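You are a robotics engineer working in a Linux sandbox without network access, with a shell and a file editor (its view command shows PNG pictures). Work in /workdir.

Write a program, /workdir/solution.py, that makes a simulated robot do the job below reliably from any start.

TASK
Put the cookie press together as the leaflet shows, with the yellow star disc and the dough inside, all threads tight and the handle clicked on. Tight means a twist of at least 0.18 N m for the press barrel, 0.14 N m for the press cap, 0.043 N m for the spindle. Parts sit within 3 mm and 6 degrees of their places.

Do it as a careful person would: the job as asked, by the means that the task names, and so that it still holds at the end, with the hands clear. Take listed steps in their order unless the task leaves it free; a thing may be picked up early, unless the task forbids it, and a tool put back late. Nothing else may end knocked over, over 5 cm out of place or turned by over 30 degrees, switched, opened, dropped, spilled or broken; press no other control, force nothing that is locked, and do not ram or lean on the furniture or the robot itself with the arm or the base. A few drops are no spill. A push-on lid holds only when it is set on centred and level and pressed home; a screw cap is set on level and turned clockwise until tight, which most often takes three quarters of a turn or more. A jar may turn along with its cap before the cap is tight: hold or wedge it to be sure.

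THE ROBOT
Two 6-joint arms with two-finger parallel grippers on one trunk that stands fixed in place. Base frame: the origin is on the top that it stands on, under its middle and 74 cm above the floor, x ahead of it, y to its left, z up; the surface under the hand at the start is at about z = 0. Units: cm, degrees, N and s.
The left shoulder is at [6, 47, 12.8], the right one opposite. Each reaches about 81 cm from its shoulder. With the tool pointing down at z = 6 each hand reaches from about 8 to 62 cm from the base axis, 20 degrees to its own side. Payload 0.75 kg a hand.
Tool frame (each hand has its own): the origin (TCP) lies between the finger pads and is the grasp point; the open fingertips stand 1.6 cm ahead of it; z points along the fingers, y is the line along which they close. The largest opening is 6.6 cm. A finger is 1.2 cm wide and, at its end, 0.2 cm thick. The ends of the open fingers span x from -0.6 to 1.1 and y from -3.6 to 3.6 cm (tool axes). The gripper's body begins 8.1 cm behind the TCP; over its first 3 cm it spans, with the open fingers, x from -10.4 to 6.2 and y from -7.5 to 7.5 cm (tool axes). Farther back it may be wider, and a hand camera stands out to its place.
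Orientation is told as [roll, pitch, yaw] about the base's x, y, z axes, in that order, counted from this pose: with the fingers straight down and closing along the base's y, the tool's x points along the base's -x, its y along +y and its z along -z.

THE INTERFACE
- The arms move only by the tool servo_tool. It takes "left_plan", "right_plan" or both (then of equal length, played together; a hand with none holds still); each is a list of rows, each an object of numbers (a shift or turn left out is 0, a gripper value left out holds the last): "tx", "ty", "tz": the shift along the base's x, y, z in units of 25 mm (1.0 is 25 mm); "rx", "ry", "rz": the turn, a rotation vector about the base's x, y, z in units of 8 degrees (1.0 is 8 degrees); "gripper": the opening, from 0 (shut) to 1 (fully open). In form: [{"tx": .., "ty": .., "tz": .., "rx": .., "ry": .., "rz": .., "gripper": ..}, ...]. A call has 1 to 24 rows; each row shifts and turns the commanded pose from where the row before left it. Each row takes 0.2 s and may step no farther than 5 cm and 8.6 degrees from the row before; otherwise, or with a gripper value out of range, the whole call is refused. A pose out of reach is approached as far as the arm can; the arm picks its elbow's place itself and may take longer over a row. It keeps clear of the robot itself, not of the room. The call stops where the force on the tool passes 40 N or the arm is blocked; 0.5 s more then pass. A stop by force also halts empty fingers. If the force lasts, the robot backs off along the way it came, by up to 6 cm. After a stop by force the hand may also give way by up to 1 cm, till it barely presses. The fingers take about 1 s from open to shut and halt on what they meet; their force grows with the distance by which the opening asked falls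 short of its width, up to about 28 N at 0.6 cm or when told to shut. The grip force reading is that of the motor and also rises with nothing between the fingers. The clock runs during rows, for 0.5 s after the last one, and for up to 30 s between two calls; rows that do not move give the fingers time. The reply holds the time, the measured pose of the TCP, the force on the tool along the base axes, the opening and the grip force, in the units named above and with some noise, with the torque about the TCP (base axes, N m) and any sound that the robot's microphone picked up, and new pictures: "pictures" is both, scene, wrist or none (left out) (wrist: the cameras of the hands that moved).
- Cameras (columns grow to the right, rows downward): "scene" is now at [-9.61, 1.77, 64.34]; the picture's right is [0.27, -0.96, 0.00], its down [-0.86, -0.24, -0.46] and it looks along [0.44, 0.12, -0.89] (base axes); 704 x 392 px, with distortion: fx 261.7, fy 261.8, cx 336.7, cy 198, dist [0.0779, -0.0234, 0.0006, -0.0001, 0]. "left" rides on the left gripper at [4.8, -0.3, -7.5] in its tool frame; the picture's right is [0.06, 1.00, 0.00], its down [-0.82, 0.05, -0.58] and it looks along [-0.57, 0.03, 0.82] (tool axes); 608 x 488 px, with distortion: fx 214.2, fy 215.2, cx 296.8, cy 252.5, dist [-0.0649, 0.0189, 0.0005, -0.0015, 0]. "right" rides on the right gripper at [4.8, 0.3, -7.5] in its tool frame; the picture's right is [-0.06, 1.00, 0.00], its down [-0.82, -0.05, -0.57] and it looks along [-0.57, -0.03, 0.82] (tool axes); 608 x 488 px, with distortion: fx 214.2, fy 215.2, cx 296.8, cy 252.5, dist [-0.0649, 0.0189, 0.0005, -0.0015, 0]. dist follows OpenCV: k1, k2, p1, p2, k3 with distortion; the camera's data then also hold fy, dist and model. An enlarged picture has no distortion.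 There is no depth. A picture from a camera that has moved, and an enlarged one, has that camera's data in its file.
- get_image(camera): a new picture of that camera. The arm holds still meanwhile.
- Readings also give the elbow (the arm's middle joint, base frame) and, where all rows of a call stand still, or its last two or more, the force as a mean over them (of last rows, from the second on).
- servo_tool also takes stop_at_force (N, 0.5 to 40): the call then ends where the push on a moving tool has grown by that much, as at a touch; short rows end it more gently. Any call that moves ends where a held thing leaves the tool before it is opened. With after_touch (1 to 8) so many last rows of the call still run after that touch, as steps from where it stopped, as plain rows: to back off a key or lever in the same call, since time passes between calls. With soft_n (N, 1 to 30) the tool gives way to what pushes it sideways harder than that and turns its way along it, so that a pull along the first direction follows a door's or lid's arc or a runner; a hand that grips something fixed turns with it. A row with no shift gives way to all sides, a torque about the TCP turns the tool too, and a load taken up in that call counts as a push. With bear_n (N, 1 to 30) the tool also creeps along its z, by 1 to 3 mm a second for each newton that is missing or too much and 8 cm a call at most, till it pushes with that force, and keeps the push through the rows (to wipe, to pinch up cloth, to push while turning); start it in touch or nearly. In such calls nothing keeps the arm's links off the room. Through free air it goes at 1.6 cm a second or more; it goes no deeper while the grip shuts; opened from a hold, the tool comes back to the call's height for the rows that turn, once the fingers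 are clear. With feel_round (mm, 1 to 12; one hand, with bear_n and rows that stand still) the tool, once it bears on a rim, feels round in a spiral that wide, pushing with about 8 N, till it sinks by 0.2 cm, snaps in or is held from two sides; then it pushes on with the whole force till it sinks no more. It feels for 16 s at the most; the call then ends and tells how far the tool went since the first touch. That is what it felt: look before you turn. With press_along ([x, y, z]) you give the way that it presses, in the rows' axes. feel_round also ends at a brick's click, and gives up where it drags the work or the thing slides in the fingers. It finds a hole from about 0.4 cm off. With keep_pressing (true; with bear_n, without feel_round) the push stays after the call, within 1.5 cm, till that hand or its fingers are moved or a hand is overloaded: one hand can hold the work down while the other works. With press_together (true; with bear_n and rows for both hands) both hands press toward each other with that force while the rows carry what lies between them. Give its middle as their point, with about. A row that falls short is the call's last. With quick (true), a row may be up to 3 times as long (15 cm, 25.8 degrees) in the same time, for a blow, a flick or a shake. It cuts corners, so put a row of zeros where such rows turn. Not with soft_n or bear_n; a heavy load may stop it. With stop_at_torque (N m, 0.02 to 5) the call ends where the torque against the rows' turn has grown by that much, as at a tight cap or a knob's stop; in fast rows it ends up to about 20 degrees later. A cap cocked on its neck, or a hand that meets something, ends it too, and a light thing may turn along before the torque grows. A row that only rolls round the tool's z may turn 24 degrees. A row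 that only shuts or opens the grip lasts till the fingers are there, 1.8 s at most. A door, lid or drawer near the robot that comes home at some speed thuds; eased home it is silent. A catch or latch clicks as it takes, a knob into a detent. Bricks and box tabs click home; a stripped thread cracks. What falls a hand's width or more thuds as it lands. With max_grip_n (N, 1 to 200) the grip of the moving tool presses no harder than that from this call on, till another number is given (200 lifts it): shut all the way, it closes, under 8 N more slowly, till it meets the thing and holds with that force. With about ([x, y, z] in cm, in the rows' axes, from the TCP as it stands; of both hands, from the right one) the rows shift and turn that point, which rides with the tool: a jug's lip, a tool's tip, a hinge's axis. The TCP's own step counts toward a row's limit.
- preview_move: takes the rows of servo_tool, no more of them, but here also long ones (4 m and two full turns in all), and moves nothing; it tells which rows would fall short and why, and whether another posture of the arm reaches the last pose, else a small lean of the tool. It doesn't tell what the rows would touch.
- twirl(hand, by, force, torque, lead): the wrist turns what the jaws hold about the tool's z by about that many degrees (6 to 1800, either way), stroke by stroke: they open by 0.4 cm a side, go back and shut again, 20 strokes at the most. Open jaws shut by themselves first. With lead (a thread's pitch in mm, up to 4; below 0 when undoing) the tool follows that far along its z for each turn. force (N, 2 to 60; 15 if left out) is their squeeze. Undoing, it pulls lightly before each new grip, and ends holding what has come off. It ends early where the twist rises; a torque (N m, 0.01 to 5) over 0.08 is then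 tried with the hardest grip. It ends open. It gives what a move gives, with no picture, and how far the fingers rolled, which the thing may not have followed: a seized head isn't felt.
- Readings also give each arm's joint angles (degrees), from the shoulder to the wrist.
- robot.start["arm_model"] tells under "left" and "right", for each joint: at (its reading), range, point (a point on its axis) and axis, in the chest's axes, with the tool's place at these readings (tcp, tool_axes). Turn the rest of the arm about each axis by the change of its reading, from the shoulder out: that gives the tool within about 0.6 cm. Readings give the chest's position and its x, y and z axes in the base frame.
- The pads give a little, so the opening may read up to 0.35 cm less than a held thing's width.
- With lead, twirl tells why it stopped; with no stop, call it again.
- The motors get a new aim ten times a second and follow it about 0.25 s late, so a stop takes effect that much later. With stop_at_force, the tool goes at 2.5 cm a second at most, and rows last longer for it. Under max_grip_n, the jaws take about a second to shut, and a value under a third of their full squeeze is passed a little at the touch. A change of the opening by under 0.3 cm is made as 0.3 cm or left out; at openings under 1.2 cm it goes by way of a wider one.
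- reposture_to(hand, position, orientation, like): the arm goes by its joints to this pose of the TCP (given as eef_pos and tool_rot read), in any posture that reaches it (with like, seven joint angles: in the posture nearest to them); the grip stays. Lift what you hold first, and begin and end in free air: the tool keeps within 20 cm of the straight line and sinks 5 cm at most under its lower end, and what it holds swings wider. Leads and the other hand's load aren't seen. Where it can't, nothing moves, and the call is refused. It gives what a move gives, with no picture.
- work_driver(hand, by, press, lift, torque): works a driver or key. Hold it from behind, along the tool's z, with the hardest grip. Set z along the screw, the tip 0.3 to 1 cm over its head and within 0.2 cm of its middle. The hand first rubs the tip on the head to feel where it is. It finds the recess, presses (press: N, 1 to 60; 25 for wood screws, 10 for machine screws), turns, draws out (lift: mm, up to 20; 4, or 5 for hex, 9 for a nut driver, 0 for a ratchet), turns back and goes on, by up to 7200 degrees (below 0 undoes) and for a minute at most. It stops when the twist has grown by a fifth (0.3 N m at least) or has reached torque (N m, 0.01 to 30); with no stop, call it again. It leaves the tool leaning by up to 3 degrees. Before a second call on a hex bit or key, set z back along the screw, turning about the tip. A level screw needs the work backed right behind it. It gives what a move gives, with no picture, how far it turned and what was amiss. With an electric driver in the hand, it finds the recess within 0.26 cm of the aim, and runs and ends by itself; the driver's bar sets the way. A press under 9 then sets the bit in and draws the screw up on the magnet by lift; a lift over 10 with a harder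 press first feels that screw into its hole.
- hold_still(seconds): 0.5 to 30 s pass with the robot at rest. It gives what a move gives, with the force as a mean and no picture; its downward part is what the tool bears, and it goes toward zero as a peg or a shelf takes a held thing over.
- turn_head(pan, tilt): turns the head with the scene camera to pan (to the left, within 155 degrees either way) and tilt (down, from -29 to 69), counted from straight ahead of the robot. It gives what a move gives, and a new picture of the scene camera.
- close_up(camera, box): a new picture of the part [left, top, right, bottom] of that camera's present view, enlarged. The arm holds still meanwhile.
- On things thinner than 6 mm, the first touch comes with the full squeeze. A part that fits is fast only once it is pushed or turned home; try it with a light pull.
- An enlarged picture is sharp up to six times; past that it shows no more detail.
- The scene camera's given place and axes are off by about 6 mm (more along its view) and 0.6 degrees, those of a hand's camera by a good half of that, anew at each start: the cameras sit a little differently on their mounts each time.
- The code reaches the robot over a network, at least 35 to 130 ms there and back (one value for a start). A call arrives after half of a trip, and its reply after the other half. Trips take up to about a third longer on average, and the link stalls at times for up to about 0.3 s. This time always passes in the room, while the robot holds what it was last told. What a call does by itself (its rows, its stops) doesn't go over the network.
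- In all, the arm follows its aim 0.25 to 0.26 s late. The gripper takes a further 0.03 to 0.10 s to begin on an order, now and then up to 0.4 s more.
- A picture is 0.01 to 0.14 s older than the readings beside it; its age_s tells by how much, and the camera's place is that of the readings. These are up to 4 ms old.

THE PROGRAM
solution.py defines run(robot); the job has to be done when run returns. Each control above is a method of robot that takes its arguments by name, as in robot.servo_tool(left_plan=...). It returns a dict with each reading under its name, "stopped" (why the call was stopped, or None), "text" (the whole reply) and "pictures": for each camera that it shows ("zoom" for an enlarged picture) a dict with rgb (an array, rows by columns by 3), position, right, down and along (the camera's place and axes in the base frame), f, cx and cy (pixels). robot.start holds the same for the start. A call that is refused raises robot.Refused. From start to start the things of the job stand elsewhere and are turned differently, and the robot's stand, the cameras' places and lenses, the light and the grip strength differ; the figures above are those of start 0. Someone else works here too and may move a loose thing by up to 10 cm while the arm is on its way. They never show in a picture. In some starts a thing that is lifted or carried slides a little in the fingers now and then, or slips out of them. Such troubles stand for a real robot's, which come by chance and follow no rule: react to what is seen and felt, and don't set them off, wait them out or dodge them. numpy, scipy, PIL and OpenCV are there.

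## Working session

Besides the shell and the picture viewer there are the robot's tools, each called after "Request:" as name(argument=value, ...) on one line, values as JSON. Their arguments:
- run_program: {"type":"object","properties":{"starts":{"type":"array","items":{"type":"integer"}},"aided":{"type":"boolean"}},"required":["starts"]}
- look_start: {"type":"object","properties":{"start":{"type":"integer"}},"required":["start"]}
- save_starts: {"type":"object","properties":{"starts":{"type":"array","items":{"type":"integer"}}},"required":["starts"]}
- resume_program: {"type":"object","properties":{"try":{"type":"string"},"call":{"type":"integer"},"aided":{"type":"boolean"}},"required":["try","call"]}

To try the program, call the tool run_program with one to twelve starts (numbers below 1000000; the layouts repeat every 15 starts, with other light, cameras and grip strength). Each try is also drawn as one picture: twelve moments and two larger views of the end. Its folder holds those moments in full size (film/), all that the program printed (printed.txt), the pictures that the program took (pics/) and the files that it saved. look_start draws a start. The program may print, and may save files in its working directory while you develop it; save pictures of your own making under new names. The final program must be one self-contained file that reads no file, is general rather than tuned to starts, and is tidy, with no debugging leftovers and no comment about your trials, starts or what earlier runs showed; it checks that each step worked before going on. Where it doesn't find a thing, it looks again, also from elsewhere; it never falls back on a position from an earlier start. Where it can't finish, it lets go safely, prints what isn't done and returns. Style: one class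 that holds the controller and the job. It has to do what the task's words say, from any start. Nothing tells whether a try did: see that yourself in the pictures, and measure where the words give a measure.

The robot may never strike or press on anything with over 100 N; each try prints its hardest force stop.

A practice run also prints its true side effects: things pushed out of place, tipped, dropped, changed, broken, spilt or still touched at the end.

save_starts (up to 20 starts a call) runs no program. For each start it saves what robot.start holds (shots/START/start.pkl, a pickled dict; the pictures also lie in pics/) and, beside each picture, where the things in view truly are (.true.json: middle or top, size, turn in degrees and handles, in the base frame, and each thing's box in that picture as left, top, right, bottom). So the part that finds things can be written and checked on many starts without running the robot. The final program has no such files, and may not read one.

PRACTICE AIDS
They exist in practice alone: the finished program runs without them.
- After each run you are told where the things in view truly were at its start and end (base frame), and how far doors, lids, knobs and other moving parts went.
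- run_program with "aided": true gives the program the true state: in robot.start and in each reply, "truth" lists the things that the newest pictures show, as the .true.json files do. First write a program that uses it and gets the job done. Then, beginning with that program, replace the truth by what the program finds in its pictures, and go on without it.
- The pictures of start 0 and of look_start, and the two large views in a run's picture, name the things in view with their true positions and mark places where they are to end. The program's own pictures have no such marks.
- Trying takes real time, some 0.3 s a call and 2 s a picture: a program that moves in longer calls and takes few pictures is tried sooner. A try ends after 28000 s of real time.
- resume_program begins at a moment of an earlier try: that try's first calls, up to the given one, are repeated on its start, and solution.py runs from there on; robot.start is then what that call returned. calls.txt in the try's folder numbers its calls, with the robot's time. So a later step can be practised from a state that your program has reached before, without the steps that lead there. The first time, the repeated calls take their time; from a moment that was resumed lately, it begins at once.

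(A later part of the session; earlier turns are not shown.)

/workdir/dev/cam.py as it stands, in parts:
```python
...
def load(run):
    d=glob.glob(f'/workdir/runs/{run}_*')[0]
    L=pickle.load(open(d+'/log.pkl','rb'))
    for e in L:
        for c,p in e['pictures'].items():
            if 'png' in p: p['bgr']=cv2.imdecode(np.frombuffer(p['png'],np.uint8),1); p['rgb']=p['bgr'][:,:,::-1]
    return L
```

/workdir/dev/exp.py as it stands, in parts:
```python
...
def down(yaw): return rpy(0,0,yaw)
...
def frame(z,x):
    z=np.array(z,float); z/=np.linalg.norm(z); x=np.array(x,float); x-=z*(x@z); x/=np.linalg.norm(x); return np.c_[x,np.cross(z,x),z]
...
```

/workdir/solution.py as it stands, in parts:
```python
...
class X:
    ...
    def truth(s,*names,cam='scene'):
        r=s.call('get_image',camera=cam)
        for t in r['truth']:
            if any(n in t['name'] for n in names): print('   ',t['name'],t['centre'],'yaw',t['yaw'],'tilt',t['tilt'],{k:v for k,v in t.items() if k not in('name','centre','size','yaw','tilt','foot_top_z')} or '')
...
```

View /workdir/start0/pics/000_scene.png

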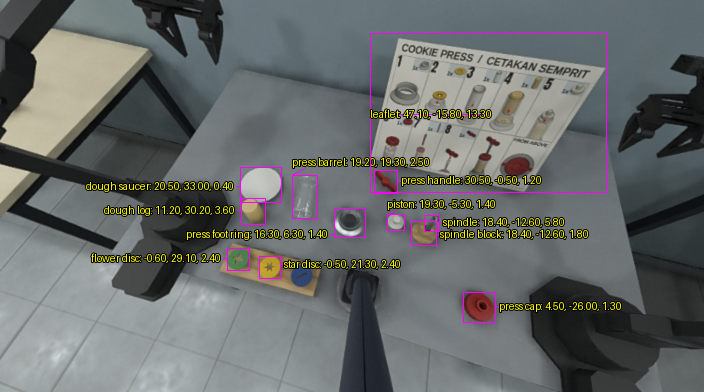

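```bash
cd /workdir && ls runs/ runs/003_*/ runs/003_*/pics | head -90; cat dev/base.py dev/kin.py; ls shots/1 shots/1/pics; python3 -c "
import json;d=json.load(open('shots/1/pics/000_scene.true.json'));
for t in d['things']: print(t)"
```

```text
runs/:
002_start0
003_start0
004_start0
005_start0
006_start0
007_start0
008_start0
009_start0
010_start0
011_start0
012_start0
013_start0
014_start0
015_start0
016_start0
017_start0
018_start0
019_start0
020_start0
021_start0
022_start0
023_start0
024_start0
025_start0
026_start0
027_start0
028_start0
029_start0
030_start0
031_start0

runs/003_start0/:
calls.txt
film
film.png
log.pkl
pics
printed.txt
solution.py

runs/003_start0/pics:
000_left.json
000_left.png
000_right.json
000_right.png
000_scene.json
000_scene.png
001_left.json
001_left.png
002_left.json
002_left.png
003_left.json
003_left.png
005_left.json
005_left.png
006_left.json
006_left.png
008_left.json
008_left.png
009_left.json
009_left.png
010_left.json
010_left.png
011_left.json
011_left.png
013_left.json
013_left.png
014_left.json
014_left.png
015_left.json
015_left.png
017_left.json
017_left.png
018_left.json
018_left.png
020_left.json
020_left.png
021_left.json
021_left.png
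023_left.json
023_left.png
024_left.json
024_left.png
026_left.json
026_left.png
027_left.json
027_left.png
028_left.json
028_left.png
import numpy as np, pickle, time, cv2
from scipy.spatial.transform import Rotation as Rot
R0=np.diag([-1.,1.,-1.])
def rpy(r,p,y): return Rot.from_euler('xyz',[r,p,y],degrees=True).as_matrix()@R0
def to_rpy(R): return Rot.from_matrix(R@R0).as_euler('xyz',degrees=True)
def rv(v): return Rot.from_rotvec(np.asarray(v,float),degrees=True).as_matrix()
def vr(R): return Rot.from_matrix(R).as_rotvec(degrees=True)
np.set_printoptions(precision=2,suppress=True,linewidth=160)
class X:
    def __init__(s,robot):
        s.r=robot; s.last=robot.start; s.log=[]; s.cmd={h:s.pose(h) for h in('left','right')}
        s.rec('start',{},robot.start)
    def rec(s,name,kw,r):
        d={k:v for k,v in r.items() if k not in('pictures',)}
        d['pictures']={c:{k:v for k,v in p.items() if k!='rgb'} for c,p in (r.get('pictures') or {}).items()}
        for c,p in (r.get('pictures') or {}).items(): d['pictures'][c]['png']=cv2.imencode('.png',np.ascontiguousarray(p['rgb'][:,:,::-1]))[1].tobytes()
        d['name']=name; d['kw']=kw; d['cmd']=dict(s.cmd); s.log.append(d)
    def call(s,name,**kw):
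        r=getattr(s.r,name)(**kw)
        if 'left_eef_pos' in r: s.last=r
        s.rec(name,kw,r); return r
    def save(s): pickle.dump(s.log,open('log.pkl','wb'))
    def pose(s,h): return np.array(s.last[h+'_eef_pos']),rpy(*s.last[h+'_tool_rot'])
    def rows(s,h,p,R,step=3.,turn=8.,g=None):
        p0,Ra=s.cmd[h]; d=np.asarray(p,float)-p0; w=vr(R@Ra.T)
        n=max(1,int(np.ceil(max(np.linalg.norm(d)/step,np.linalg.norm(w)/turn))))
        row=dict(zip(('tx','ty','tz','rx','ry','rz'),map(float,[*(d/n/2.5),*(w/n/8)])))
        if g is not None: row['gripper']=g
        s.cmd[h]=(np.asarray(p,float),R)
        return [dict(row) for _ in range(n)]
    def go(s,h,p,R=None,step=3.,turn=8.,g=None,still=0,**kw):
        R=s.cmd[h][1] if R is None else R
        rows=s.rows(h,p,R,step,turn,g)+[{} for _ in range(still)]
        while len(rows)>24:
            s.call('servo_tool',**{h+'_plan':rows[:24]}); rows=rows[24:]
        r=s.call('servo_tool',**{h+'_plan':rows},**kw)
        return r
    def show(s,h,tag=''):
        p,R=s.pose(h); r=s.last
        print(tag,h,'t%.1f'%r['time_s'],'p',p,'dp',p-s.cmd[h][0],'dr',vr(R@s.cmd[h][1].T),'F',r[h+'_contact_force'],'T',r[h+'_wrist_torque'],'w',r[h+'_gripper_width'],r[h+'_grip_force'],r['stopped'] or '')

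    def zoom(s,cam,P,size):
        p=s.call('get_image',camera=cam)['pictures'][cam] if cam not in s.last.get('pictures',{}) else s.last['pictures'][cam]
        s.lastpic=p
        return s.zoom2(cam,p,P,size)
    def zoom2(s,cam,p,P,size):
        q=(np.array(P)-p['position'])@np.array([p['right'],p['down'],p['along']]).T
        x,y=q[:2]/q[2]; r2=x*x+y*y; d=1+p['dist'][0]*r2+p['dist'][1]*r2*r2
        u,v=p['f']*x*d+p['cx'],p['f']*y*d+p['cy']; h=size/2*p['f']/q[2]
        H,W=p['rgb'].shape[:2]
        box=[max(0,u-h),max(0,v-h),min(W,u+h),min(H,v+h)]
        try: return s.call('close_up',camera=cam,box=[int(b) for b in box])
        except Exception as e: print('zoom',box,e)
from base import *
JI=[0,1,3,4,5,6]
class Kin:
    def __init__(s,m,chest=(0,0,12.8)):
        s.ax=np.array(m['axis'])[JI]; s.ax/=np.linalg.norm(s.ax,axis=1)[:,None]; s.pt=np.array(m['point'])[JI]+chest
        s.q0=np.array(m['at'])[JI]; s.p0=np.array(m['tcp'])+chest; u,_,vt=np.linalg.svd(np.array(m['tool_axes']).T); s.R0=u@vt
        s.lim=np.array(m['range'])[JI]
    def fk(s,q,full=False):
        R=np.eye(3); t=np.zeros(3); P=[];A=[]
        for a,p,d in zip(s.ax,s.pt,q-s.q0):
            P.append(R@p+t); A.append(R@a); Rj=cv2.Rodrigues(a*np.radians(d))[0]; t=R@(p-Rj@p)+t; R=R@Rj
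        return (R@s.p0+t,R@s.R0,np.array(P),np.array(A)) if full else (R@s.p0+t,R@s.R0)
    def jac(s,q):
        p,R,P,A=s.fk(q,True); return np.vstack([np.cross(A,p-P).T*np.pi/180,A.T])
    def ik(s,p,R,q):
        q=np.array(q,float)
        for i in range(30):
            p1,R1=s.fk(q); e=np.r_[p-p1,vr(R@R1.T)]
            if np.abs(e).max()<1e-4: break
            J=s.jac(q); d=np.linalg.solve(J.T@J+1e-5*np.eye(6),J.T@e); q+=d*min(1,25/np.abs(d).max())
        return q
shots/1:
pics
start.pkl

shots/1/pics:
000_left.json
000_left.png
000_left.true.json
000_right.json
000_right.png
000_right.true.json
000_scene.json
000_scene.png
000_scene.true.json
{'name': 'press foot ring', 'centre': [22.8, -0.5, 1.4], 'size': [8.0, 8.0, 2.7], 'yaw': -103.0, 'tilt': 0, 'foot_top_z': [0.0, 2.7], 'box': [315, 162, 350, 196]}
{'name': 'star disc', 'centre': [3.4, 24.2, 2.4], 'size': [4.9, 4.9, 0.4], 'yaw': -88.0, 'tilt': 0, 'foot_top_z': [2.2, 2.6], 'box': [195, 255, 222, 281]}
{'name': 'dough log', 'centre': [35.5, 18.4, 3.6], 'size': [4.0, 4.0, 7.2], 'yaw': -166.0, 'tilt': 0, 'foot_top_z': [0.0, 7.2], 'box': [237, 110, 262, 142]}
{'name': 'piston', 'centre': [1.0, -34.3, 1.4], 'size': [4.2, 4.2, 2.7], 'yaw': -134.0, 'tilt': 0, 'foot_top_z': [0.0, 2.7], 'box': [495, 259, 521, 281]}
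{'name': 'press barrel', 'centre': [26.0, 13.2, 2.5], 'size': [5.0, 5.0, 10.5], 'yaw': 118.0, 'tilt': 90, 'foot_top_z': [0.0, 5.0], 'box': [246, 144, 298, 184]}
{'name': 'press cap', 'centre': [17.6, -20.9, 1.3], 'size': [5.9, 5.9, 2.6], 'yaw': -20.0, 'tilt': 0, 'foot_top_z': [0.0, 2.6], 'box': [412, 183, 440, 209]}
{'name': 'spindle', 'centre': [7.9, -13.9, 5.8], 'size': [1.6, 1.6, 10.0], 'yaw': -64.0, 'tilt': 0, 'foot_top_z': [0.8, 10.8], 'box': [398, 221, 412, 239]}
{'name': 'press handle', 'centre': [16.1, -33.0, 1.2], 'size': [8.0, 2.2, 2.3], 'yaw': 69.0, 'tilt': 0, 'foot_top_z': [0.0, 2.3], 'box': [464, 190, 505, 208]}
{'name': 'leaflet', 'centre': [43.4, -19.9, 13.3], 'size': [42.0, 19.3, 26.5], 'yaw': -90.0, 'tilt': 0, 'foot_top_z': [0.0, 26.5], 'box': [317, -4, 536, 139]}
{'name': 'spindle block', 'centre': [7.9, -13.9, 1.8], 'size': [6.0, 6.0, 3.6], 'yaw': -64.0, 'tilt': 0, 'foot_top_z': [0.0, 3.6], 'box': [384, 226, 414, 254]}
{'name': 'dough saucer', 'centre': [20.5, 33.0, 0.4], 'size': [11.2, 11.2, 0.7], 'yaw': -90.0, 'tilt': 0, 'foot_top_z': [0.0, 0.7], 'box': [154, 170, 207, 217]}
{'name': 'flower disc', 'centre': [5.7, 31.6, 2.4], 'size': [4.9, 4.9, 0.4], 'yaw': -108.0, 'tilt': 0, 'foot_top_z': [2.2, 2.6], 'box': [158, 245, 185, 271]}
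{'name': 'disc board', 'centre': [3.4, 24.2, 1.1], 'size': [23.0, 7.0, 2.2], 'yaw': -108.0, 'tilt': 0, 'foot_top_z': [0.0, 2.2], 'box': [148, 238, 274, 305]}
{'name': 'ribbon disc', 'centre': [1.0, 16.8, 2.4], 'size': [4.9, 4.9, 0.4], 'yaw': -68.0, 'tilt': 0, 'foot_top_z': [2.2, 2.6], 'box': [233, 265, 260, 292]}
```

```bash
cd /workdir && python3 - <<'EOF'
import pickle,numpy as np
np.set_printoptions(precision=2,suppress=True,linewidth=170)
for s in range(15):
    d=pickle.load(open(f'shots/{s}/start.pkl','rb'))
    o=[]
    for h in('left','right'):
        m=d['arm_model'][h]; P=np.array(m['point']); u=P[3]-P[1]
        az=np.radians(m['at'][0])*(1 if h=='right' else -1)
        o+=[*P[1],np.linalg.norm(u),np.linalg.norm(P[5]-P[3]),np.linalg.norm(m['tcp']-P[5]),np.degrees(np.arctan2(u[0]*np.cos(az)+u[1]*np.sin(az),u[2]))-m['at'][1]]
    if s<5: print(s,np.array(o),d['chest position'])
    print('   ',d['left_eef_pos'],d['right_eef_pos'],d['left_tool_rot'],d['head pan, tilt'],d['pictures']['scene']['position'])
print(d.keys()); print({k:(v if k!='rgb' else v.shape) for k,v in d['pictures']['left'].items()})
EOF
grep -h -o "heard.*" runs/*/printed.txt | sort | uniq -c | head; grep -h "^  #" runs/*/printed.txt | cut -c1-260 | sed 's/#[0-9]*//' | sort | uniq -c | sort -rn | head -24
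```

```text
0 [  6.    47.     0.    30.59  30.    19.98  11.22   6.   -47.     0.    30.58  30.    19.97  11.23] [-0.02, 0.02, 12.81]
    [31.67, 42.41, 30.09] [39.52, -46.94, 20.3] [0.3, 0.8, 0.0] [15.5, 62.6] [-9.61  1.77 64.34]
1 [  6.    47.     0.    30.59  30.    19.97  11.22   6.   -47.     0.    30.59  30.    19.97  11.23] [0.01, -0.0, 12.8]
    [29.81, 19.04, 30.24] [27.49, -8.85, 27.32] [0.7, 0.5, -0.2] [-2.4, 66.1] [-9.83 -0.26 63.95]
2 [  6.    47.     0.    30.59  30.    19.97  11.23   6.   -47.     0.    30.58  30.    19.97  11.22] [-0.02, -0.02, 12.81]
    [30.34, 18.07, 24.2] [37.32, -18.57, 21.54] [0.8, 0.6, -0.3] [-6.0, 65.7] [-9.81 -0.65 63.99]
3 [  6.    47.     0.    30.59  30.    19.97  11.23   6.   -47.     0.    30.58  30.    19.97  11.22] [0.01, 0.01, 12.8]
    [32.0, 14.8, 25.87] [33.33, -11.16, 21.42] [0.8, 0.7, -0.2] [-17.6, 68.8] [-10.47  -1.76  63.68]
4 [  6.    47.     0.    30.59  30.01  19.97  11.21   6.   -47.     0.    30.59  30.    19.98  11.22] [-0.0, 0.0, 12.8]
    [33.26, 11.52, 21.4] [32.89, -12.79, 24.39] [0.9, 0.7, -0.3] [-10.6, 67.5] [-10.12  -1.11  63.8 ]
    [32.39, 13.94, 21.51] [33.15, -11.77, 21.45] [0.7, 0.5, -0.3] [-11.3, 68.8] [-10.3   -1.14  63.67]
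    [26.22, 32.63, 33.51] [28.95, 0.42, 21.37] [0.5, 0.5, 0.0] [-20.3, 68.8] [-10.55  -2.01  63.67]
    [34.33, 7.95, 24.3] [31.95, -14.98, 26.83] [0.8, 0.6, -0.2] [-13.9, 62.9] [-9.6  -1.6  64.31]
    [27.39, 22.36, 31.1] [34.47, -7.31, 21.35] [0.6, 0.6, -0.1] [-4.3, 66.4] [-9.88 -0.47 63.92]
    [35.07, 3.26, 21.31] [28.62, -20.62, 30.36] [0.9, 0.6, -0.3] [-13.2, 68.8] [-10.35  -1.32  63.67]
    [35.01, 22.72, 21.5] [32.85, -12.75, 21.47] [0.7, 0.7, -0.1] [17.9, 66.3] [-10.15   1.89  63.93]
    [29.5, 19.53, 29.28] [28.78, -1.74, 21.34] [0.7, 0.5, -0.1] [-21.6, 68.8] [-10.6   -2.13  63.68]
    [32.43, 13.91, 25.93] [34.32, -7.82, 21.32] [0.8, 0.6, -0.2] [-3.5, 67.5] [-10.04  -0.36  63.8 ]
    [32.54, 26.29, 28.72] [35.06, -4.22, 21.3] [0.6, 0.7, -0.1] [4.3, 63.6] [-9.51  0.49 64.23]
    [36.79, 19.56, 21.5] [37.37, -18.4, 21.48] [0.6, 0.7, -0.2] [-8.0, 62.7] [-9.45 -0.92 64.33]
dict_keys(['stopped', 'text', 'time_s', 'left_eef_pos', 'left_tool_rot', 'left_contact_force', 'left_wrist_torque', 'left_gripper_width', 'left_grip_force', 'left_joint angles', 'left_elbow', 'right_eef_pos', 'right_tool_rot', 'right_contact_force', 'right_wrist_torque', 'right_gripper_width', 'right_grip_force', 'right_joint angles', 'right_elbow', 'chest position', 'chest axes', 'head pan, tilt', 'pictures', 'arm_model'])
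{'position': array([32.06, 19.25, 28.94]), 'right': array([-0.05,  1.  ,  0.01]), 'down': array([0.82, 0.04, 0.57]), 'along': array([ 0.56,  0.04, -0.82]), 'f': 214.2, 'cx': 296.8, 'cy': 252.5, 'fy': 215.2, 'dist': array([-0.06,  0.02,  0.  , -0.  ,  0.  ]), 'model': 'radial', 'age_s': 0.036, 'rgb': (488, 608, 3)}
      1 heard: snap
     12    get_image: None taken
      3    servo_tool: None stops so far: 7, the hardest at 102 N
      2    servo_tool: None left hand out of reach, approached as far as the arm can: row 1 (row 1: the arm would meet the robot's body; short by 4.6 cm and 0.0 degrees)
      2    servo_tool: None left hand out of reach, approached as far as the arm can: row 1 (row 1: the arm would meet the robot's body; short by 4.0 cm and 0.0 degrees)
      1    twirl: None fingers rolled: 255.0 | strokes: 4
      1    twirl: None fingers rolled: 155.0 | strokes: 4
      1    twirl: None fingers rolled: 144.0 | strokes: 3
      1    servo_tool: stopped in row 9 (left hand): the force on the tool passed its limit at 60 N (the readings are from after the stop); the commanded pose is now the measured one stops so far: 7, the hardest at 102 N | stopped in row 9 (left hand): the force o
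      1    servo_tool: stopped in row 9 (left hand): the force on the tool passed its limit at 102 N (the readings are from after the stop); the commanded pose is now the measured one stops so far: 1, the hardest at 102 N | stopped in row 9 (left hand): the force 
      1    servo_tool: stopped in row 9 (left hand): the force on the tool changed by as much as was asked; the commanded pose now lies on the row's line, as far along as the tool got stopped in row 9 (left hand): the force on the tool changed by as much as was ask
      1    servo_tool: stopped in row 6 (left hand): the held thing left the tool; the commanded pose is now the measured one stopped in row 6 (left hand): the held thing left the tool; the commanded pose is now the measured one
      1    servo_tool: stopped in row 4 (left hand): the force on the tool passed its limit at 44 N (the readings are from after the stop); the commanded pose is now the measured one stops so far: 5, the hardest at 102 N | stopped in row 4 (left hand): the force o
      1    servo_tool: stopped in row 4 (left hand): the force on the tool passed its limit at 43 N (the readings are from after the stop); the commanded pose is now the measured one left hand out of reach, approached as far as the arm can: row 3 (row 3: the arm w
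      1    servo_tool: stopped in row 3 (left hand): the force on the tool passed its limit at 57 N (the readings are from after the stop); the commanded pose is now the measured one stops so far: 3, the hardest at 102 N | stopped in row 3 (left hand): the force o
      1    servo_tool: stopped in row 3 (left hand): the force on the tool passed its limit at 46 N (the readings are from after the stop); the commanded pose is now the measured one stops so far: 2, the hardest at 102 N | stopped in row 3 (left hand): the force o
      1    servo_tool: stopped in row 2 (left hand): the force on the tool passed its limit at 40 N (the readings are from after the stop); the commanded pose is now the measured one stops so far: 6, the hardest at 102 N | stopped in row 2 (left hand): the force o
      1    servo_tool: stopped in row 1 (right hand): the force on the tool passed its limit at 42 N (the readings are from after the stop); the commanded pose is now the measured one stops so far: 1, the hardest at 42 N | stopped in row 1 (right hand): the force o
      1    servo_tool: None stops so far: 5, the hardest at 102 N
      1    servo_tool: None stops so far: 4, the hardest at 102 N
      1    servo_tool: None right hand out of reach, approached as far as the arm can: row 9 (row 9: joint 6 at its end (1 is at the shoulder); short by 0.6 cm and 6.0 degrees)
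      1    servo_tool: None right hand out of reach, approached as far as the arm can: row 6 (row 6: joint 6 at its end (1 is at the shoulder); short by 0.3 cm and 1.0 degrees)
      1    servo_tool: None right hand out of reach, approached as far as the arm can: row 3 (row 3: joint 6 at its end (1 is at the shoulder); short by 0.2 cm and 4.0 degrees)
      1    servo_tool: None left hand out of reach, approached as far as the arm can: row 6 (row 6: the arm would meet the robot's body; short by 0.8 cm and 1.0 degrees) | stops so far: 5, the hardest at 102 N
      1    servo_tool: None left hand out of reach, approached as far as the arm can: row 3 (row 3: joint 6 at its end (1 is at the shoulder); short by 4.3 cm and 9.0 degrees) | stops so far: 7, the hardest at 102 N
```

```bash
mkdir -p /workdir/src && cd /workdir/src && cat > a_base.py <<'EOF'
"""Put the cookie press together: foot ring, star disc, barrel, dough, piston, cap, spindle, handle.

Units are cm, degrees and N. A pose is a 4x4 matrix. Joints are counted the same way on both arms
(waist, shoulder, elbow, forearm roll, wrist pitch, wrist roll); a growing wrist roll is clockwise
seen from above when the fingers point down.
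"""
from types import SimpleNamespace as Record

import cv2
import numpy as np
from scipy.spatial.transform import Rotation

# ---------------------------------------------------------------- geometry

X, Y, Z = np.eye(3)
DOWN = np.diag([-1.0, 1.0, -1.0])


def norm(v):
    return np.linalg.norm(v, axis=-1)


def unit(v):
    return v / (norm(v)[..., None] + 1e-12)


def turn(vector):
    return Rotation.from_rotvec(vector, degrees=True).as_matrix()


def turn_of(matrix):
    return Rotation.from_matrix(matrix).as_rotvec(degrees=True)


def pose(place=(0, 0, 0), axes=np.eye(3)):
    place, axes = np.asarray(place, float), np.asarray(axes)
    result = np.zeros(np.broadcast_shapes(place.shape[:-1], axes.shape[:-2]) + (4, 4))
    result[..., :3, :3], result[..., :3, 3], result[..., 3, 3] = axes, place, 1
    return result


def inverse(T):
    back = np.swapaxes(T[..., :3, :3], -1, -2)
    return pose(-(back @ T[..., :3, 3:])[..., 0], back)


def carry(T, points):
    """Points (..., n, 3) taken through the poses T."""
    return points @ np.swapaxes(T[..., :3, :3], -1, -2) + T[..., None, :3, 3]


def moved(T, step):
    """T shifted by step[:3] and turned about its own origin by step[3:]."""
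    return pose(T[..., :3, 3] + step[..., :3], turn(step[..., 3:]) @ T[..., :3, :3])


def step_between(A, B):
    turned = turn_of(B[..., :3, :3] @ np.swapaxes(A[..., :3, :3], -1, -2))
    return np.concatenate([B[..., :3, 3] - A[..., :3, 3], turned], -1)


def shifted(T, shift):
    return pose(T[..., :3, 3] + shift, T[..., :3, :3])


def about(axis, degrees):
    return turn(np.multiply.outer(degrees, axis).reshape(-1, 3)).reshape(np.shape(degrees) + (3, 3))


def tilt_of(T):
    """Angle between a pose's z and the vertical, 0 to 180."""
    return np.degrees(np.arccos(np.clip(T[..., 2, 2], -1, 1)))


# ---------------------------------------------------------------- the arms

HANDS = ("left", "right")
SHOULDER = {"left": np.array([6.0, 47.0, 12.8]), "right": np.array([6.0, -47.0, 12.8])}
UPPER_ARM, FOREARM, WRIST_TO_TCP, UPPER_ARM_KINK = 30.59, 30.0, 19.97, 11.22
JOINT_LOW = np.array([-170, -100, 14, -120, 16, -168])
JOINT_HIGH = np.array([170, 66, 172, 120, 122, 168])
JOINT_STIFFNESS = np.array([43, 265, 227, 10, 37, 10.4])      # N m / rad
JOINT_PLAY = np.array([0.3, 1.0, 0.8, 0.45, 0.35, 0.3])       # width of each joint's friction band
JOINT_SAG = np.array([0, -0.8, -0.5, 0, -0.1, 0])             # command minus reading, mid-band
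FULL_OPENING, FINGER_TIP = 6.6, 1.6


def links(hand, q):
    """Elbow, wrist and the frames after each joint, for joint vectors (..., 6)."""
    q = np.asarray(q, float)
    frames = [about(Z, q[..., 0])]
    for joint, axis in zip(range(1, 6), (Y, Y, Z, Y, Z)):
        frames.append(frames[-1] @ about(axis, q[..., joint]))
    elbow = SHOULDER[hand] + UPPER_ARM * frames[1] @ about(Y, UPPER_ARM_KINK)[:, 2]
    return elbow, elbow + FOREARM * frames[2][..., 2], frames


def forward(hand, q):
    _, wrist, frames = links(hand, q)
    return pose(wrist + WRIST_TO_TCP * frames[5][..., 2], frames[5])


def solve(hand, T):
    """Joints for the tool poses T; the elbow comes out stretched where T is out of reach."""
    d = T[..., :3, 3] - WRIST_TO_TCP * T[..., :3, 2] - SHOULDER[hand]
    waist = np.degrees(np.arctan2(d[..., 1], d[..., 0]))
    cos = (norm(d) ** 2 - UPPER_ARM ** 2 - FOREARM ** 2) / (2 * UPPER_ARM * FOREARM)
    bend = np.arccos(np.clip(cos, -1, 1))
    upper = (np.arctan2(norm(d[..., :2]), d[..., 2])
             - np.arctan2(FOREARM * np.sin(bend), UPPER_ARM + FOREARM * np.cos(bend)))
    shoulder, elbow = np.degrees(upper) - UPPER_ARM_KINK, np.degrees(bend) + UPPER_ARM_KINK
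    M = np.swapaxes(about(Z, waist) @ about(Y, shoulder + elbow), -1, -2) @ T[..., :3, :3]
    wrist = np.degrees([np.arctan2(M[..., 1, 2], M[..., 0, 2]), np.arccos(np.clip(M[..., 2, 2], -1, 1)),
                        np.arctan2(M[..., 2, 1], -M[..., 2, 0])])
    return np.stack([waist, shoulder, elbow, *wrist], -1)


def jacobian(hand, q):
    """Shift (cm) and turn (degrees) of the tool for one degree of each joint."""
    elbow, wrist, frames = links(hand, q)
    tcp = wrist + WRIST_TO_TCP * frames[5][:, 2]
    axes = np.array([frame[:, k] for frame, k in zip(frames, (2, 1, 1, 2, 1, 2))])
    levers = tcp - np.array([SHOULDER[hand]] * 2 + [elbow] + [wrist] * 3)
    return np.vstack([np.radians(np.cross(axes, levers).T), axes.T])


def in_range(q):
    return ((q >= JOINT_LOW) & (q <= JOINT_HIGH)).all(-1) & (q[..., 2] > UPPER_ARM_KINK + 22)


def hand_balls(width):
    """Balls (x, y, z, radius) in the tool frame that cover the gripper at an opening."""
    balls = []
    for back in (0.25, 0.8, 1.5, 2.3, 3.2, 4.3, 5.6, 7.0, 8.5):
        radius = max(0.25, 0.1 + 0.205 * back)
        for x in {min(-0.6 + radius, 0.25), 0.25, max(1.1 - radius, 0.25)}:
            balls += [(x, side * (width / 2 + radius), FINGER_TIP - back, radius) for side in (-1, 1)]
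    balls += [(x, y, -10, 2.2) for x in (-1.5, 1.5) for y in (-5.4, -2.7, 0, 2.7, 5.4)]
    balls += [(4.9, y, -8.8, 2.8) for y in (-0.8, 0.8)]
    return np.array(balls + [(-4.5, 0, -11.5, 3), (-7.8, 0, -11.5, 3), (0, 0, -14, 4.5), (0, 0, -19, 4)])


def arm_balls(hand, q, width):
    """Middles (..., n, 3) and radii (n) of balls that cover hand and arm."""
    elbow, wrist, frames = links(hand, q)
    balls = hand_balls(width)
    share = np.linspace(0.15, 1, 7)[:, None]
    middles = [carry(pose(wrist + WRIST_TO_TCP * frames[5][..., 2], frames[5]), balls[:, :3]),
               wrist[..., None, :] + share * (elbow - wrist)[..., None, :],
               elbow[..., None, :] + share * (SHOULDER[hand] - elbow)[..., None, :]]
    return np.concatenate(middles, -2), np.concatenate([balls[:, 3], np.full(14, 3.8)])

EOF
cat > ../dev/t1.py <<'EOF'
import sys,pickle; sys.path.insert(0,'/workdir/src')
from a_base import *
np.set_printoptions(precision=3,suppress=True,linewidth=170)
for s in range(0,15,3):
    d=pickle.load(open(f'/workdir/shots/{s}/start.pkl','rb'))
    for h in HANDS:
        T=pose(d[h+'_eef_pos'],Rotation.from_euler('xyz',d[h+'_tool_rot'],degrees=True).as_matrix()@DOWN)
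        q=solve(h,T); j=np.array(d[h+'_joint angles'])[[0,1,3,4,5,6]]*([-1,1,1,-1,1,-1] if h=='left' else 1)
        p=d['pictures'][h]; C=pose(p['position'],np.array([p['right'],p['down'],p['along']]).T)
        M=inverse(T)@C
        print(q-j,np.abs(forward(h,q)-T).max().round(6),M[:3,3],M[:3,2])
J=jacobian(h,q); print(np.abs(J-np.array([step_between(forward(h,q),forward(h,q+1e-3*e))*1e3 for e in np.eye(6)]).T).max())
print(arm_balls(h,np.array([q,q]),6.6)[0].shape)
EOF
python3 ../dev/t1.py
```

```text
[-0.055  0.036  0.062  0.057 -0.057 -0.016] 0.0 [ 4.824 -0.231 -7.405] [-0.573  0.035  0.819]
[ 0.061 -0.027  0.012  0.002 -0.085  0.069] 0.0 [ 4.745  0.297 -7.455] [-0.572 -0.034  0.819]
[ 0.038  0.027 -0.067  0.061  0.003 -0.064] 0.0 [ 4.809 -0.204 -7.375] [-0.575  0.034  0.817]
[-0.01   0.052  0.051 -0.014  0.     0.002] 0.0 [ 4.739  0.314 -7.446] [-0.575 -0.034  0.817]
[-0.095 -0.022  0.042  0.125 -0.023 -0.149] 0.0 [ 4.775 -0.246 -7.381] [-0.574  0.033  0.818]
[-0.028  0.044 -0.085 -0.093  0.035 -0.028] 0.0 [ 4.74   0.311 -7.432] [-0.574 -0.035  0.818]
[ 0.007 -0.225  0.485  0.004 -0.278 -0.087] 0.0 [ 4.816 -0.248 -7.415] [-0.573  0.034  0.819]
[ 0.011  0.049 -0.001 -0.06  -0.036  0.043] 0.0 [ 4.719  0.286 -7.436] [-0.573 -0.035  0.819]
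[-0.    -0.041  0.167  0.034 -0.127 -0.09 ] 0.0 [ 4.817 -0.243 -7.424] [-0.576  0.034  0.817]
[ 0.003  0.025 -0.071 -0.008 -0.095  0.012] 0.0 [ 4.738  0.309 -7.418] [-0.576 -0.036  0.817]
5.967476797485993e-06
(2, 68, 3)
```

```bash
cd /workdir/src && python3 - <<'EOF'
s=open('a_base.py').read()
s=s.replace("JOINT_LOW = np.array([-170, -100, 14,","JOINT_LOW = np.array([-170, -100, 33,").replace(".all(-1) & (q[..., 2] > UPPER_ARM_KINK + 22)",".all(-1)")
open('a_base.py','w').write(s)
EOF
cat > b_shapes.py <<'EOF'

# ---------------------------------------------------------------- the things

def tube(radius, bottom, top, bore=0.0, taper=0.0):
    return Record(round=True, outer=radius, inner=bore, bottom=bottom, top=top, taper=taper)


def slab(half_length, half_width, bottom, top, taper=0.0):
    return Record(round=False, outer=half_length, inner=half_width, bottom=bottom, top=top, taper=taper)


def shape(solids, **looks):
    return Record(solids=solids, height=max(s.top for s in solids), **looks)


DISC = [tube(2.45, 0, 0.4)]
SHAPES = {
    "ring": shape([tube(4.0, 0, 0.3, 1.83), tube(4.0, 0.3, 1.1, 1.83, 1.3), tube(2.95, 1.1, 2.7, 2.53)]),
    "disc": shape(DISC),
    "barrel": shape([tube(2.5, 0, 10.5, 2.2)]),
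    "dough": shape([tube(2.0, 0, 7.2)]),
    "piston": shape([tube(2.1, 0, 1.2), tube(0.9, 1.2, 2.7)]),
    "cap": shape([tube(2.9, 0, 1.65, 0.8), tube(1.2, 1.65, 2.6, 0.8)]),
    "spindle": shape([tube(0.6, 0, 6.8), tube(0.8, 6.8, 8.8), tube(0.4, 8.8, 10)]),
    "handle": shape([tube(1.1, 0, 2.3), slab(4, 0.45, 0, 2.3)]),
    "green disc": shape(DISC),
    "blue disc": shape(DISC),
    "block": shape([tube(3, 0, 0.75), tube(1.6, 0.75, 3.6, 0.83)]),
    "saucer": shape([tube(5.6, 0, 0.7)]),
    "board": shape([slab(11.5, 3.5, 0, 1.4)]),
    "leaflet": shape([slab(21, 9.65, 0, 26.5, 0.364)]),
    "mast": shape([tube(3.5, 0, 60)]),
}


def distance(name, points):
    """Signed distance of points, given in a thing's own frame, from its surface."""
    x, y, z = np.moveaxis(points, -1, 0)
    radial, nearest = np.hypot(x, y), np.inf
    for s in SHAPES[name].solids:
        drawn_in, slant = s.taper * (np.clip(z, s.bottom, s.top) - s.bottom), np.hypot(1, s.taper)
        if s.round:
            side = np.maximum((radial - s.outer + drawn_in) / slant, s.inner - radial if s.inner else -np.inf)
        else:
            side = np.maximum(np.abs(x) - s.outer, (np.abs(y) - s.inner + drawn_in) / slant)
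        end = np.maximum(s.bottom - z, z - s.top)
        outside = np.hypot(np.maximum(side, 0), np.maximum(end, 0))
        nearest = np.minimum(nearest, outside + np.minimum(np.maximum(side, end), 0))
    return nearest


def circle(radius, z, count):
    angle = np.linspace(0, 2 * np.pi, count, endpoint=False)
    return np.stack([radius * np.cos(angle), radius * np.sin(angle), np.full(count, z)], -1)


def hull(name):
    """Points spread over the outside of a thing."""
    points = []
    for s in SHAPES[name].solids:
        for z in np.linspace(s.bottom, s.top, int((s.top - s.bottom) / 2.5) + 2):
            if s.round:
                points += list(circle(s.outer - s.taper * (z - s.bottom), z, 12))
            else:
                points += [(x, y, z) for x in np.linspace(-s.outer, s.outer, 5) for y in (-s.inner, s.inner)]
    return np.array(points)

EOF
cat > d_motion.py <<'EOF'

# ---------------------------------------------------------------- the job

Setback = RuntimeError
ROW_KEYS, ROW_UNITS = ("tx", "ty", "tz", "rx", "ry", "rz"), np.array([2.5, 2.5, 2.5, 8, 8, 8])


class CookiePress:
    """Controller of both arms, the estimate of what lies where, and the steps of the leaflet."""

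    def __init__(self, robot):
        self.robot, self.last = robot, robot.start
        self.random = np.random.default_rng(0)
        self.arms = {hand: Record(command=self.reading(hand), sag=JOINT_SAG.copy(), adrift=True, holds=None,
                                  offsets=np.zeros(6)) for hand in HANDS}
        self.things = {}
        self.start_estimate()

    # ---- readings

    def call(self, control, **arguments):
        reply = getattr(self.robot, control)(**arguments)
        if "left_eef_pos" in reply:
            self.last = reply
        return reply

    def reading(self, hand):
        """The joints as the motors read them."""
        axes = Rotation.from_euler("xyz", self.last[hand + "_tool_rot"], degrees=True).as_matrix() @ DOWN
        return solve(hand, pose(self.last[hand + "_eef_pos"], axes))

    def joints(self, hand):
        return self.reading(hand) + self.arms[hand].offsets

    def tool(self, hand):
        return forward(hand, self.joints(hand))

    def width(self, hand):
        return self.last[hand + "_gripper_width"]

    # ---- moving a soft arm

    def servo(self, hand, rows, **options):
        arm = self.arms[hand]
        for first in range(0, len(rows), 24):
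            reply = self.call("servo_tool", **{hand + "_plan": rows[first:first + 24]}, **options)
            if reply["stopped"] or "out of reach" in reply["text"]:
                arm.command, arm.adrift = self.reading(hand), True
                raise Setback(reply["stopped"] or f"the {hand} hand fell short")

    def anchor(self, hand):
        """Give the arm a fresh command where it stands, so that the command is known exactly."""
        arm = self.arms[hand]
        T = forward(hand, self.reading(hand) + arm.sag)
        place = T[:3, 3].round(2)
        angles = Rotation.from_matrix(T[:3, :3] @ DOWN).as_euler("xyz", degrees=True).round(1)
        self.call("reposture_to", hand=hand, position=place.tolist(), orientation=angles.tolist(),
                  like=list(self.last[hand + "_joint angles"]))
        arm.command = solve(hand, pose(place, Rotation.from_euler("xyz", angles, degrees=True).as_matrix() @ DOWN))
        arm.adrift = False

    def drive(self, hand, commands, rest=0):
        """Send joint commands, one row each where the row limits allow."""
        arm = self.arms[hand]
        poses = forward(hand, np.vstack([arm.command, commands]))
        rows = []
        for step in step_between(poses[:-1], poses[1:]):
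            count = int(max(norm(step[:3]) / 4.8, norm(step[3:]) / 8.5)) + 1
            rows += [dict(zip(ROW_KEYS, (step / count / ROW_UNITS).tolist()))] * count
        arm.command = np.array(commands[-1])
        self.servo(hand, rows + [{}] * rest)

    def learn_sag(self, hand, before, way):
        """Update the middle of each joint's friction band after it was driven one way."""
        arm, now = self.arms[hand], self.reading(hand)
        followed = ((now - before) * way > 0.04) | (np.abs(now - before) > 1)
        sag = arm.command - now - way * JOINT_PLAY * np.where(followed, 0.4, 0.25)
        arm.sag = np.where(way != 0, sag, arm.sag)

    def follow(self, hand, path):
        """Lead the joints along a path, commanding ahead of each by its friction."""
        arm = self.arms[hand]
        before = q = self.reading(hand)
        lead, way, commands = arm.command - q, np.zeros(6), []
        for target in path - arm.offsets:
            moves = np.abs(target - q) > 0.1
            way, q = np.where(moves, np.sign(target - q), way), np.where(moves, target, q)
            lead = np.where(way != 0, arm.sag + 0.4 * way * JOINT_PLAY, lead)
            commands.append(q + lead)
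        self.drive(hand, commands, rest=1)
        self.learn_sag(hand, before, way)

    def line(self, hand, A, B, pace):
        """Joints along the straight line between two tool poses, pace cm to a row."""
        step = step_between(A, B)
        count = int(max(norm(step[:3]) / pace, norm(step[3:]) / 7)) + 1
        return solve(hand, moved(A, np.outer(np.arange(1, count + 1) / count, step)))

    def slide(self, hand, T, pace=1.5):
        path = self.line(hand, self.tool(hand), T, pace)
        if np.abs(np.diff(np.vstack([self.joints(hand), path]), axis=0)).max() > 40:
            raise Setback(f"no straight way for the {hand} hand")
        self.follow(hand, path)

    def nudge(self, hand, T):
        """One small move toward T that leaves those joints alone whose friction would spoil it."""
        arm, before = self.arms[hand], self.reading(hand)
        weights = np.array([1, 1, 0.7, 0.12, 0.12, 0.03])
        J, miss = jacobian(hand, self.joints(hand)) * weights[:, None], step_between(self.tool(hand), T) * weights
        free = np.ones(6, bool)
        while free.any():
            change = np.zeros(6)
            change[free] = np.linalg.lstsq(J[:, free], miss, rcond=None)[0]
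            lead = arm.sag + 0.4 * np.sign(change) * JOINT_PLAY
            slack = np.abs(before + lead - arm.command)
            least = np.array([.025, .04, .04, .3, .06, .5]) + slack * np.array([.05, .25, .2, .5, .3, .5])
            worth = np.where(free, np.abs(change) / least, np.inf)
            if worth.min() >= 1:
                self.drive(hand, [np.where(free, before + change + lead, arm.command)])
                self.learn_sag(hand, before, np.sign(change))
                return True
            free[worth.argmin()] = False
        return False

    def creep(self, hand, T, pace=0.5, within=0.06):
        """Go straight to T in short steps, each corrected by the readings."""
        start = self.tool(hand)
        step = step_between(start, T)
        count = int(norm(step[:3]) / pace) + 1
        for k in range(1, count + 1):
            self.nudge(hand, moved(start, step * k / count))
        for _ in range(4):
            if norm((self.tool(hand) - T)[:3, 3] * [1, 1, 0.5]) < within or not self.nudge(hand, T):
                break

    def set_fingers(self, hand, width, force=200):
        self.servo(hand, [{"gripper": min(width / FULL_OPENING, 1)}, {}], max_grip_n=force)

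    # ---- keeping clear

    def clearance(self, hand, q, width, load=(), ignore=(), others=None):
        """Least gap between the arm, at joints q (n, 6), and the room; load: (name, pose in the tool)."""
        middles, radii = arm_balls(hand, q, width)
        radii = radii + 0.7 * (radii > 2)
        for name, T in load:
            points = carry(forward(hand, q), carry(T, hull(name)))
            middles, radii = np.concatenate([middles, points], -2), np.append(radii, np.zeros(points.shape[-2]))
        gap = (middles[..., 2] - radii).min(-1)
        poses = {name: thing.pose for name, thing in self.things.items() if not thing.hand} | (others or {})
        for name, T in poses.items():
            if name not in ignore:
                gap = np.minimum(gap, (distance(name, carry(inverse(T), middles)) - radii).min(-1))
        return gap

    def load(self, hand):
        return [(name, thing.pose) for name, thing in self.things.items() if thing.hand == hand]

    def spread(self, hand, corners, pace):
        """Joint vectors along straight joint-space legs, close enough together for one row each."""
        path = [corners[0]]
        for a, b in zip(corners, corners[1:]):
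            poses = forward(hand, np.linspace(a, b, 9))
            steps = step_between(poses[:-1], poses[1:])
            count = int(8 * max(norm(steps[:, :3]).max() / pace, norm(steps[:, 3:]).max() / 7.5) + 0.95)
            path += list(np.linspace(a, b, count + 1)[1:])
        return np.array(path)

    def detours(self, hand, start, goal):
        """Lists of corners between two joint vectors, the low and direct ones first."""
        yield []
        ends = forward(hand, np.array([start, goal]))
        inward = unit((SHOULDER[hand] - ends[:, :3, 3]) * [1, 1, 0])
        for level in np.arange(ends[:, 2, 3].min(), 38, 2.5):
            rise = np.outer(np.maximum(level - ends[:, 2, 3], 0), Z)
            for pull in (0, 5, 12):
                yield list(solve(hand, shifted(ends, rise + pull * inward)))
        for _ in range(300):
            shifts = self.random.normal(size=(2, 3)) * 7 + np.outer(self.random.uniform(0, 22, 2), Z)
            vias = solve(hand, shifted(ends, shifts))
            vias[:, 5] = self.random.permutation([start[5], goal[5], start[5], goal[5], *vias[:, 5]])[:2]
            yield list(vias)

    def travel(self, hand, goal, margin=1.2):
        """Take the hand and what it holds to the joints goal, clear of everything."""
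        if self.arms[hand].adrift:
            self.anchor(hand)
        start, width, load = self.joints(hand), self.width(hand), self.load(hand)
        end_gaps = self.clearance(hand, np.array([start, goal]), width, load)
        for corners in self.detours(hand, start, goal):
            if corners and not in_range(np.array(corners)).all():
                continue
            path = self.spread(hand, [start, *corners, goal], 1.5)
            from_ends = np.abs(path - np.array([start, goal])[:, None]).max(-1)
            wanted = np.minimum(margin, (end_gaps[:, None] - 0.15 + 0.05 * from_ends).min(0))
            if (self.clearance(hand, path, width, load) > wanted).all():
                return self.follow(hand, self.spread(hand, [start, *corners, goal], 2 if load else 3))
        raise Setback(f"no free way for the {hand} hand")

    def parked(self, hand):
        return solve(hand, pose(SHOULDER[hand] * [1, 1, 0] + [15, 0, 29], DOWN))

    def fold_away(self, hand):
        """Draw the hand in, higher than anything on the table, and swing it to its own side."""
        self.anchor(hand)
        start, goal = self.joints(hand), self.parked(hand)
        self.follow(hand, self.spread(hand, [start, np.r_[start[0], goal[1:5], start[5]], goal], 3))

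EOF
cat > ../dev/harness.py <<'EOF'

# ======== dev harness
import pickle, sys, time, traceback
np.set_printoptions(precision=2, suppress=True, linewidth=170)
TN={'press foot ring':'ring','star disc':'disc','dough log':'dough','piston':'piston','press barrel':'barrel','press cap':'cap','spindle':'spindle','press handle':'handle','leaflet':'leaflet','spindle block':'block','ribbon disc':'blue disc','flower disc':'green disc','disc board':'board','dough saucer':'saucer'}
class Proxy:
    def __init__(s,robot):
        s._r=robot; s.log=[]; s.Refused=robot.Refused; s.truth={}; s.start=s.rec('start',{},robot.start)
    def rec(s,name,kw,r):
        d={k:v for k,v in r.items() if k!='pictures'}; d['pictures']={}
        for c,p in (r.get('pictures') or {}).items():
            d['pictures'][c]={k:v for k,v in p.items() if k!='rgb'}; d['pictures'][c]['png']=cv2.imencode('.png',np.ascontiguousarray(p['rgb'][:,:,::-1]))[1].tobytes()
        for t in r.get('truth') or []: s.truth[TN.get(t['name'],t['name'])]=t
        d['name']=name; d['kw']=kw; s.log.append(d)
        return {k:v for k,v in r.items() if k!='truth'}
    def __getattr__(s,name):
        def f(**kw):
            try: r=getattr(s._r,name)(**kw)
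            except s.Refused as e:
                s.log.append(dict(name=name,kw=kw,refused=str(e),pictures={})); print('  #%d REFUSED'%(len(s.log)-1),name,e); raise
            known=('time_s','left_','right_','chest','head pan','left joints','right joints','stops so far')
            ex=[l for l in r['text'].split('\n') if l.strip() and not l.startswith(known) and 'times; it has' not in l and l!='taken']
            if ex and name!='preview_move': print('  #%d %s:'%(len(s.log),name),' | '.join(ex)[:200])
            return s.rec(name,kw,r)
        return f
    def save(s): pickle.dump(s.log,open('log.pkl','wb'))
def true_pose(name,t):
    h=SHAPES[name].height; c=np.array(t['centre'],float)
    R=turn(Z*t['yaw'])@turn(Y*t['tilt'])
    if name=='board': return pose(c*[1,1,0],R)
    return pose(c-R[:,2]*h/2,R)
EOF
cat > ../dev/collect.py <<'EOF'
def project0(p,P):
    q=(np.array(P)-p['position'])@np.array([p['right'],p['down'],p['along']]).T
    x,y=q[:2]/q[2]; r2=x*x+y*y; d=1+p['dist'][0]*r2+p['dist'][1]*r2*r2
    return np.array([p['f']*x*d+p['cx'],p['f']*y*d+p['cy']]),p['f']/q[2]
def down_at(hand,p,roll,tilt=(0,0,0)):
    q=solve(hand,pose(p,turn(np.array(tilt,float))@DOWN)); q[5]=roll; return q
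def job(R):
    CookiePress.start_estimate=lambda s:None
    c=CookiePress(R)
    for h in HANDS: c.fold_away(h)
    p=c.call('turn_head',pan=0,tilt=69)['pictures']['scene']
    for n,t in R.truth.items():
        if n in SHAPES: c.things[n]=Record(pose=true_pose(n,t),hand=None)
    c.things['mast']=Record(pose=pose((0,0,0),turn(Y*-12)),hand=None)
    uv=np.array([project0(p,P)[0] for P in [(-10,-42,0),(-10,42,0),(44,42,5),(44,-48,5)]]); lo=np.maximum(uv.min(0),0); hi=np.minimum(uv.max(0),[704,392]); mid=(lo+hi)/2
    for a,b in ((lo[0],mid[0]),(mid[0],hi[0])):
        for u,v in ((lo[1],mid[1]),(mid[1],hi[1])): c.call('close_up',camera='scene',box=[int(a),int(u),int(b)+1,int(v)+1])
    for n in('barrel','ring','spindle','handle'):
        u,s=project0(p,R.truth[n]['centre']); c.call('close_up',camera='scene',box=[int(x) for x in (*(u-8*s),*(u+8*s))])
    for h,sg in(('left',1),('right',-1)):
        for P,roll,tilt in(((16,28*sg,22),-140,(0,0,0)),((14,18*sg,20),-50,(0,0,0)),((22,8*sg,20),40,(0,0,0)),((20,22*sg,20),140,(0,0,0))):
            for dz in(0,3,6,9,12):
                q=down_at(h,np.array(P)+Z*dz,roll*sg,tilt)
                if in_range(q) and c.clearance(h,q[None],6.6)[0]>3: break
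            else: print('skip',h,P); continue
            c.travel(h,q,3); c.call('get_image',camera=h)
        for n in('ring','disc','barrel','dough','piston','cap','spindle','handle'):
            c.call('get_image',camera='scene') if 0 else None
            t=R.truth[n]; P=np.array(t['centre'],float)
            if P[1]*sg<0 : continue
            P[2]=t['foot_top_z'][1]+5.5
            Q=np.array([down_at(h,P,r) for r in range(-160,161,20)]); g=np.minimum(c.clearance(h,Q,6.6),2.6)+c.random.uniform(0,.1,len(Q)); q=Q[g.argmax()]
            if g.max()<2 or not in_range(q): print('skip',n,g.max()); continue
            try: c.travel(h,q,2.5); c.call('get_image',camera=h)
            except Setback as e: print(n,e); continue
            if n=='barrel':
                pp=c.last['pictures'][h] if 'pictures' in c.last and h in c.last['pictures'] else None
        c.travel(h,c.parked(h),3)
    c.call('get_image',camera='scene')
def run(robot):
    R=Proxy(robot)
    try: job(R)
    finally: R.save()
EOF
cd /workdir && cat src/a_base.py src/b_shapes.py src/d_motion.py dev/harness.py dev/collect.py > solution.py && python3 -c "import solution"
```

```text
(no output)
```

Request:
run_program(starts=[1,2], aided=true)

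```text
start 1: the program ran to its end; ended at 90 s after 50 calls; force stops 0; side effects: none; picture: runs/032_start1/film.png
truly, at the start (base frame, cm): press foot ring middle [22.8, -0.5, 1.4], turned -103.0 degrees; star disc middle [3.4, 24.2, 2.4], turned -88.0 degrees; dough log middle [35.5, 18.4, 3.6], turned -166.0 degrees; piston middle [1.0, -34.3, 1.4], turned -134.0 degrees; press barrel middle [26.0, 13.2, 2.5], turned 118.0 degrees; press cap middle [17.6, -20.9, 1.3], turned -20.0 degrees; spindle middle [7.9, -13.9, 5.8], turned -64.0 degrees; press handle middle [16.1, -33.0, 1.2], turned 69.0 degrees; leaflet middle [43.4, -19.9, 13.3], turned -90.0 degrees; spindle block middle [7.9, -13.9, 1.8], turned -64.0 degrees; dough saucer middle [20.5, 33.0, 0.4], turned -90.0 degrees; flower disc middle [5.7, 31.6, 2.4], turned -108.0 degrees; disc board middle [3.4, 24.2, 1.1], turned -108.0 degrees; ribbon disc middle [1.0, 16.8, 2.4], turned -68.0 degrees
truly, at the end (base frame, cm): press foot ring middle [22.8, -0.5, 1.4], turned -103.0 degrees; star disc middle [3.4, 24.2, 2.4], turned -88.0 degrees; dough log middle [35.5, 18.4, 3.6], turned -166.0 degrees; piston middle [1.0, -34.3, 1.4], turned -134.0 degrees; press barrel middle [26.0, 13.2, 2.5], turned 118.0 degrees; press cap middle [17.6, -20.9, 1.3], turned -20.0 degrees; spindle middle [7.9, -13.9, 5.8], turned -64.0 degrees; press handle middle [16.1, -33.0, 1.2], turned 69.0 degrees; dough saucer middle [20.5, 33.0, 0.4], turned -90.0 degrees; flower disc middle [5.7, 31.6, 2.4], turned -108.0 degrees; leaflet middle [43.4, -19.9, 13.3], turned -90.0 degrees; disc board middle [3.4, 24.2, 1.1], turned -108.0 degrees
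  #41 servo_tool: right hand out of reach, approached as far as the arm can: row 1 (row 1: the arm would meet the robot's body; short by 0.5 cm and 2.0 degrees)
piston the right hand fell short

start 2: the program ran to its end; ended at 83 s after 49 calls; force stops 0; side effects: none; picture: runs/032_start2/film.png
truly, at the start (base frame, cm): press foot ring middle [12.8, -2.9, 1.4], turned -146.0 degrees; star disc middle [2.4, 22.5, 2.4], turned -61.0 degrees; dough log middle [12.9, 14.5, 3.6], turned -16.0 degrees; piston middle [12.4, -29.6, 1.4], turned 55.0 degrees; press barrel middle [34.0, 11.2, 2.5], turned 44.0 degrees; press cap middle [19.8, -44.3, 1.3], turned -5.0 degrees; spindle middle [17.2, -16.7, 5.8], turned -82.0 degrees; press handle middle [20.9, -34.4, 1.2], turned -118.0 degrees; leaflet middle [45.7, -30.0, 13.3], turned -81.0 degrees; spindle block middle [17.2, -16.7, 1.8], turned -82.0 degrees; dough saucer middle [20.5, 33.0, 0.4], turned -90.0 degrees; ribbon disc middle [3.7, 14.8, 2.4], turned -41.0 degrees; disc board middle [2.4, 22.5, 1.1], turned -81.0 degrees; flower disc middle [1.2, 30.2, 2.4], turned -81.0 degrees
truly, at the end (base frame, cm): press foot ring middle [12.8, -2.9, 1.4], turned -146.0 degrees; star disc middle [2.4, 22.5, 2.4], turned -61.0 degrees; dough log middle [12.9, 14.5, 3.6], turned -16.0 degrees; piston middle [12.4, -29.6, 1.4], turned 55.0 degrees; press barrel middle [34.0, 11.2, 2.5], turned 44.0 degrees; press cap middle [19.8, -44.3, 1.3], turned -5.0 degrees; spindle middle [17.2, -16.7, 5.8], turned -82.0 degrees; press handle middle [20.9, -34.4, 1.2], turned -118.0 degrees; dough saucer middle [20.5, 33.0, 0.4], turned -90.0 degrees; leaflet middle [45.7, -30.0, 13.3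], turned -81.0 degrees; flower disc middle [1.2, 30.2, 2.4], turned -81.0 degrees; spindle block middle [17.2, -16.7, 1.8], turned -82.0 degrees; disc board middle [2.4, 22.5, 1.1], turned -81.0 degrees
  #24 servo_tool: left hand out of reach, approached as far as the arm can: row 6 (row 6: the arm would meet the robot's body; short by 0.7 cm and 0.0 degrees)
barrel the left hand fell short
```

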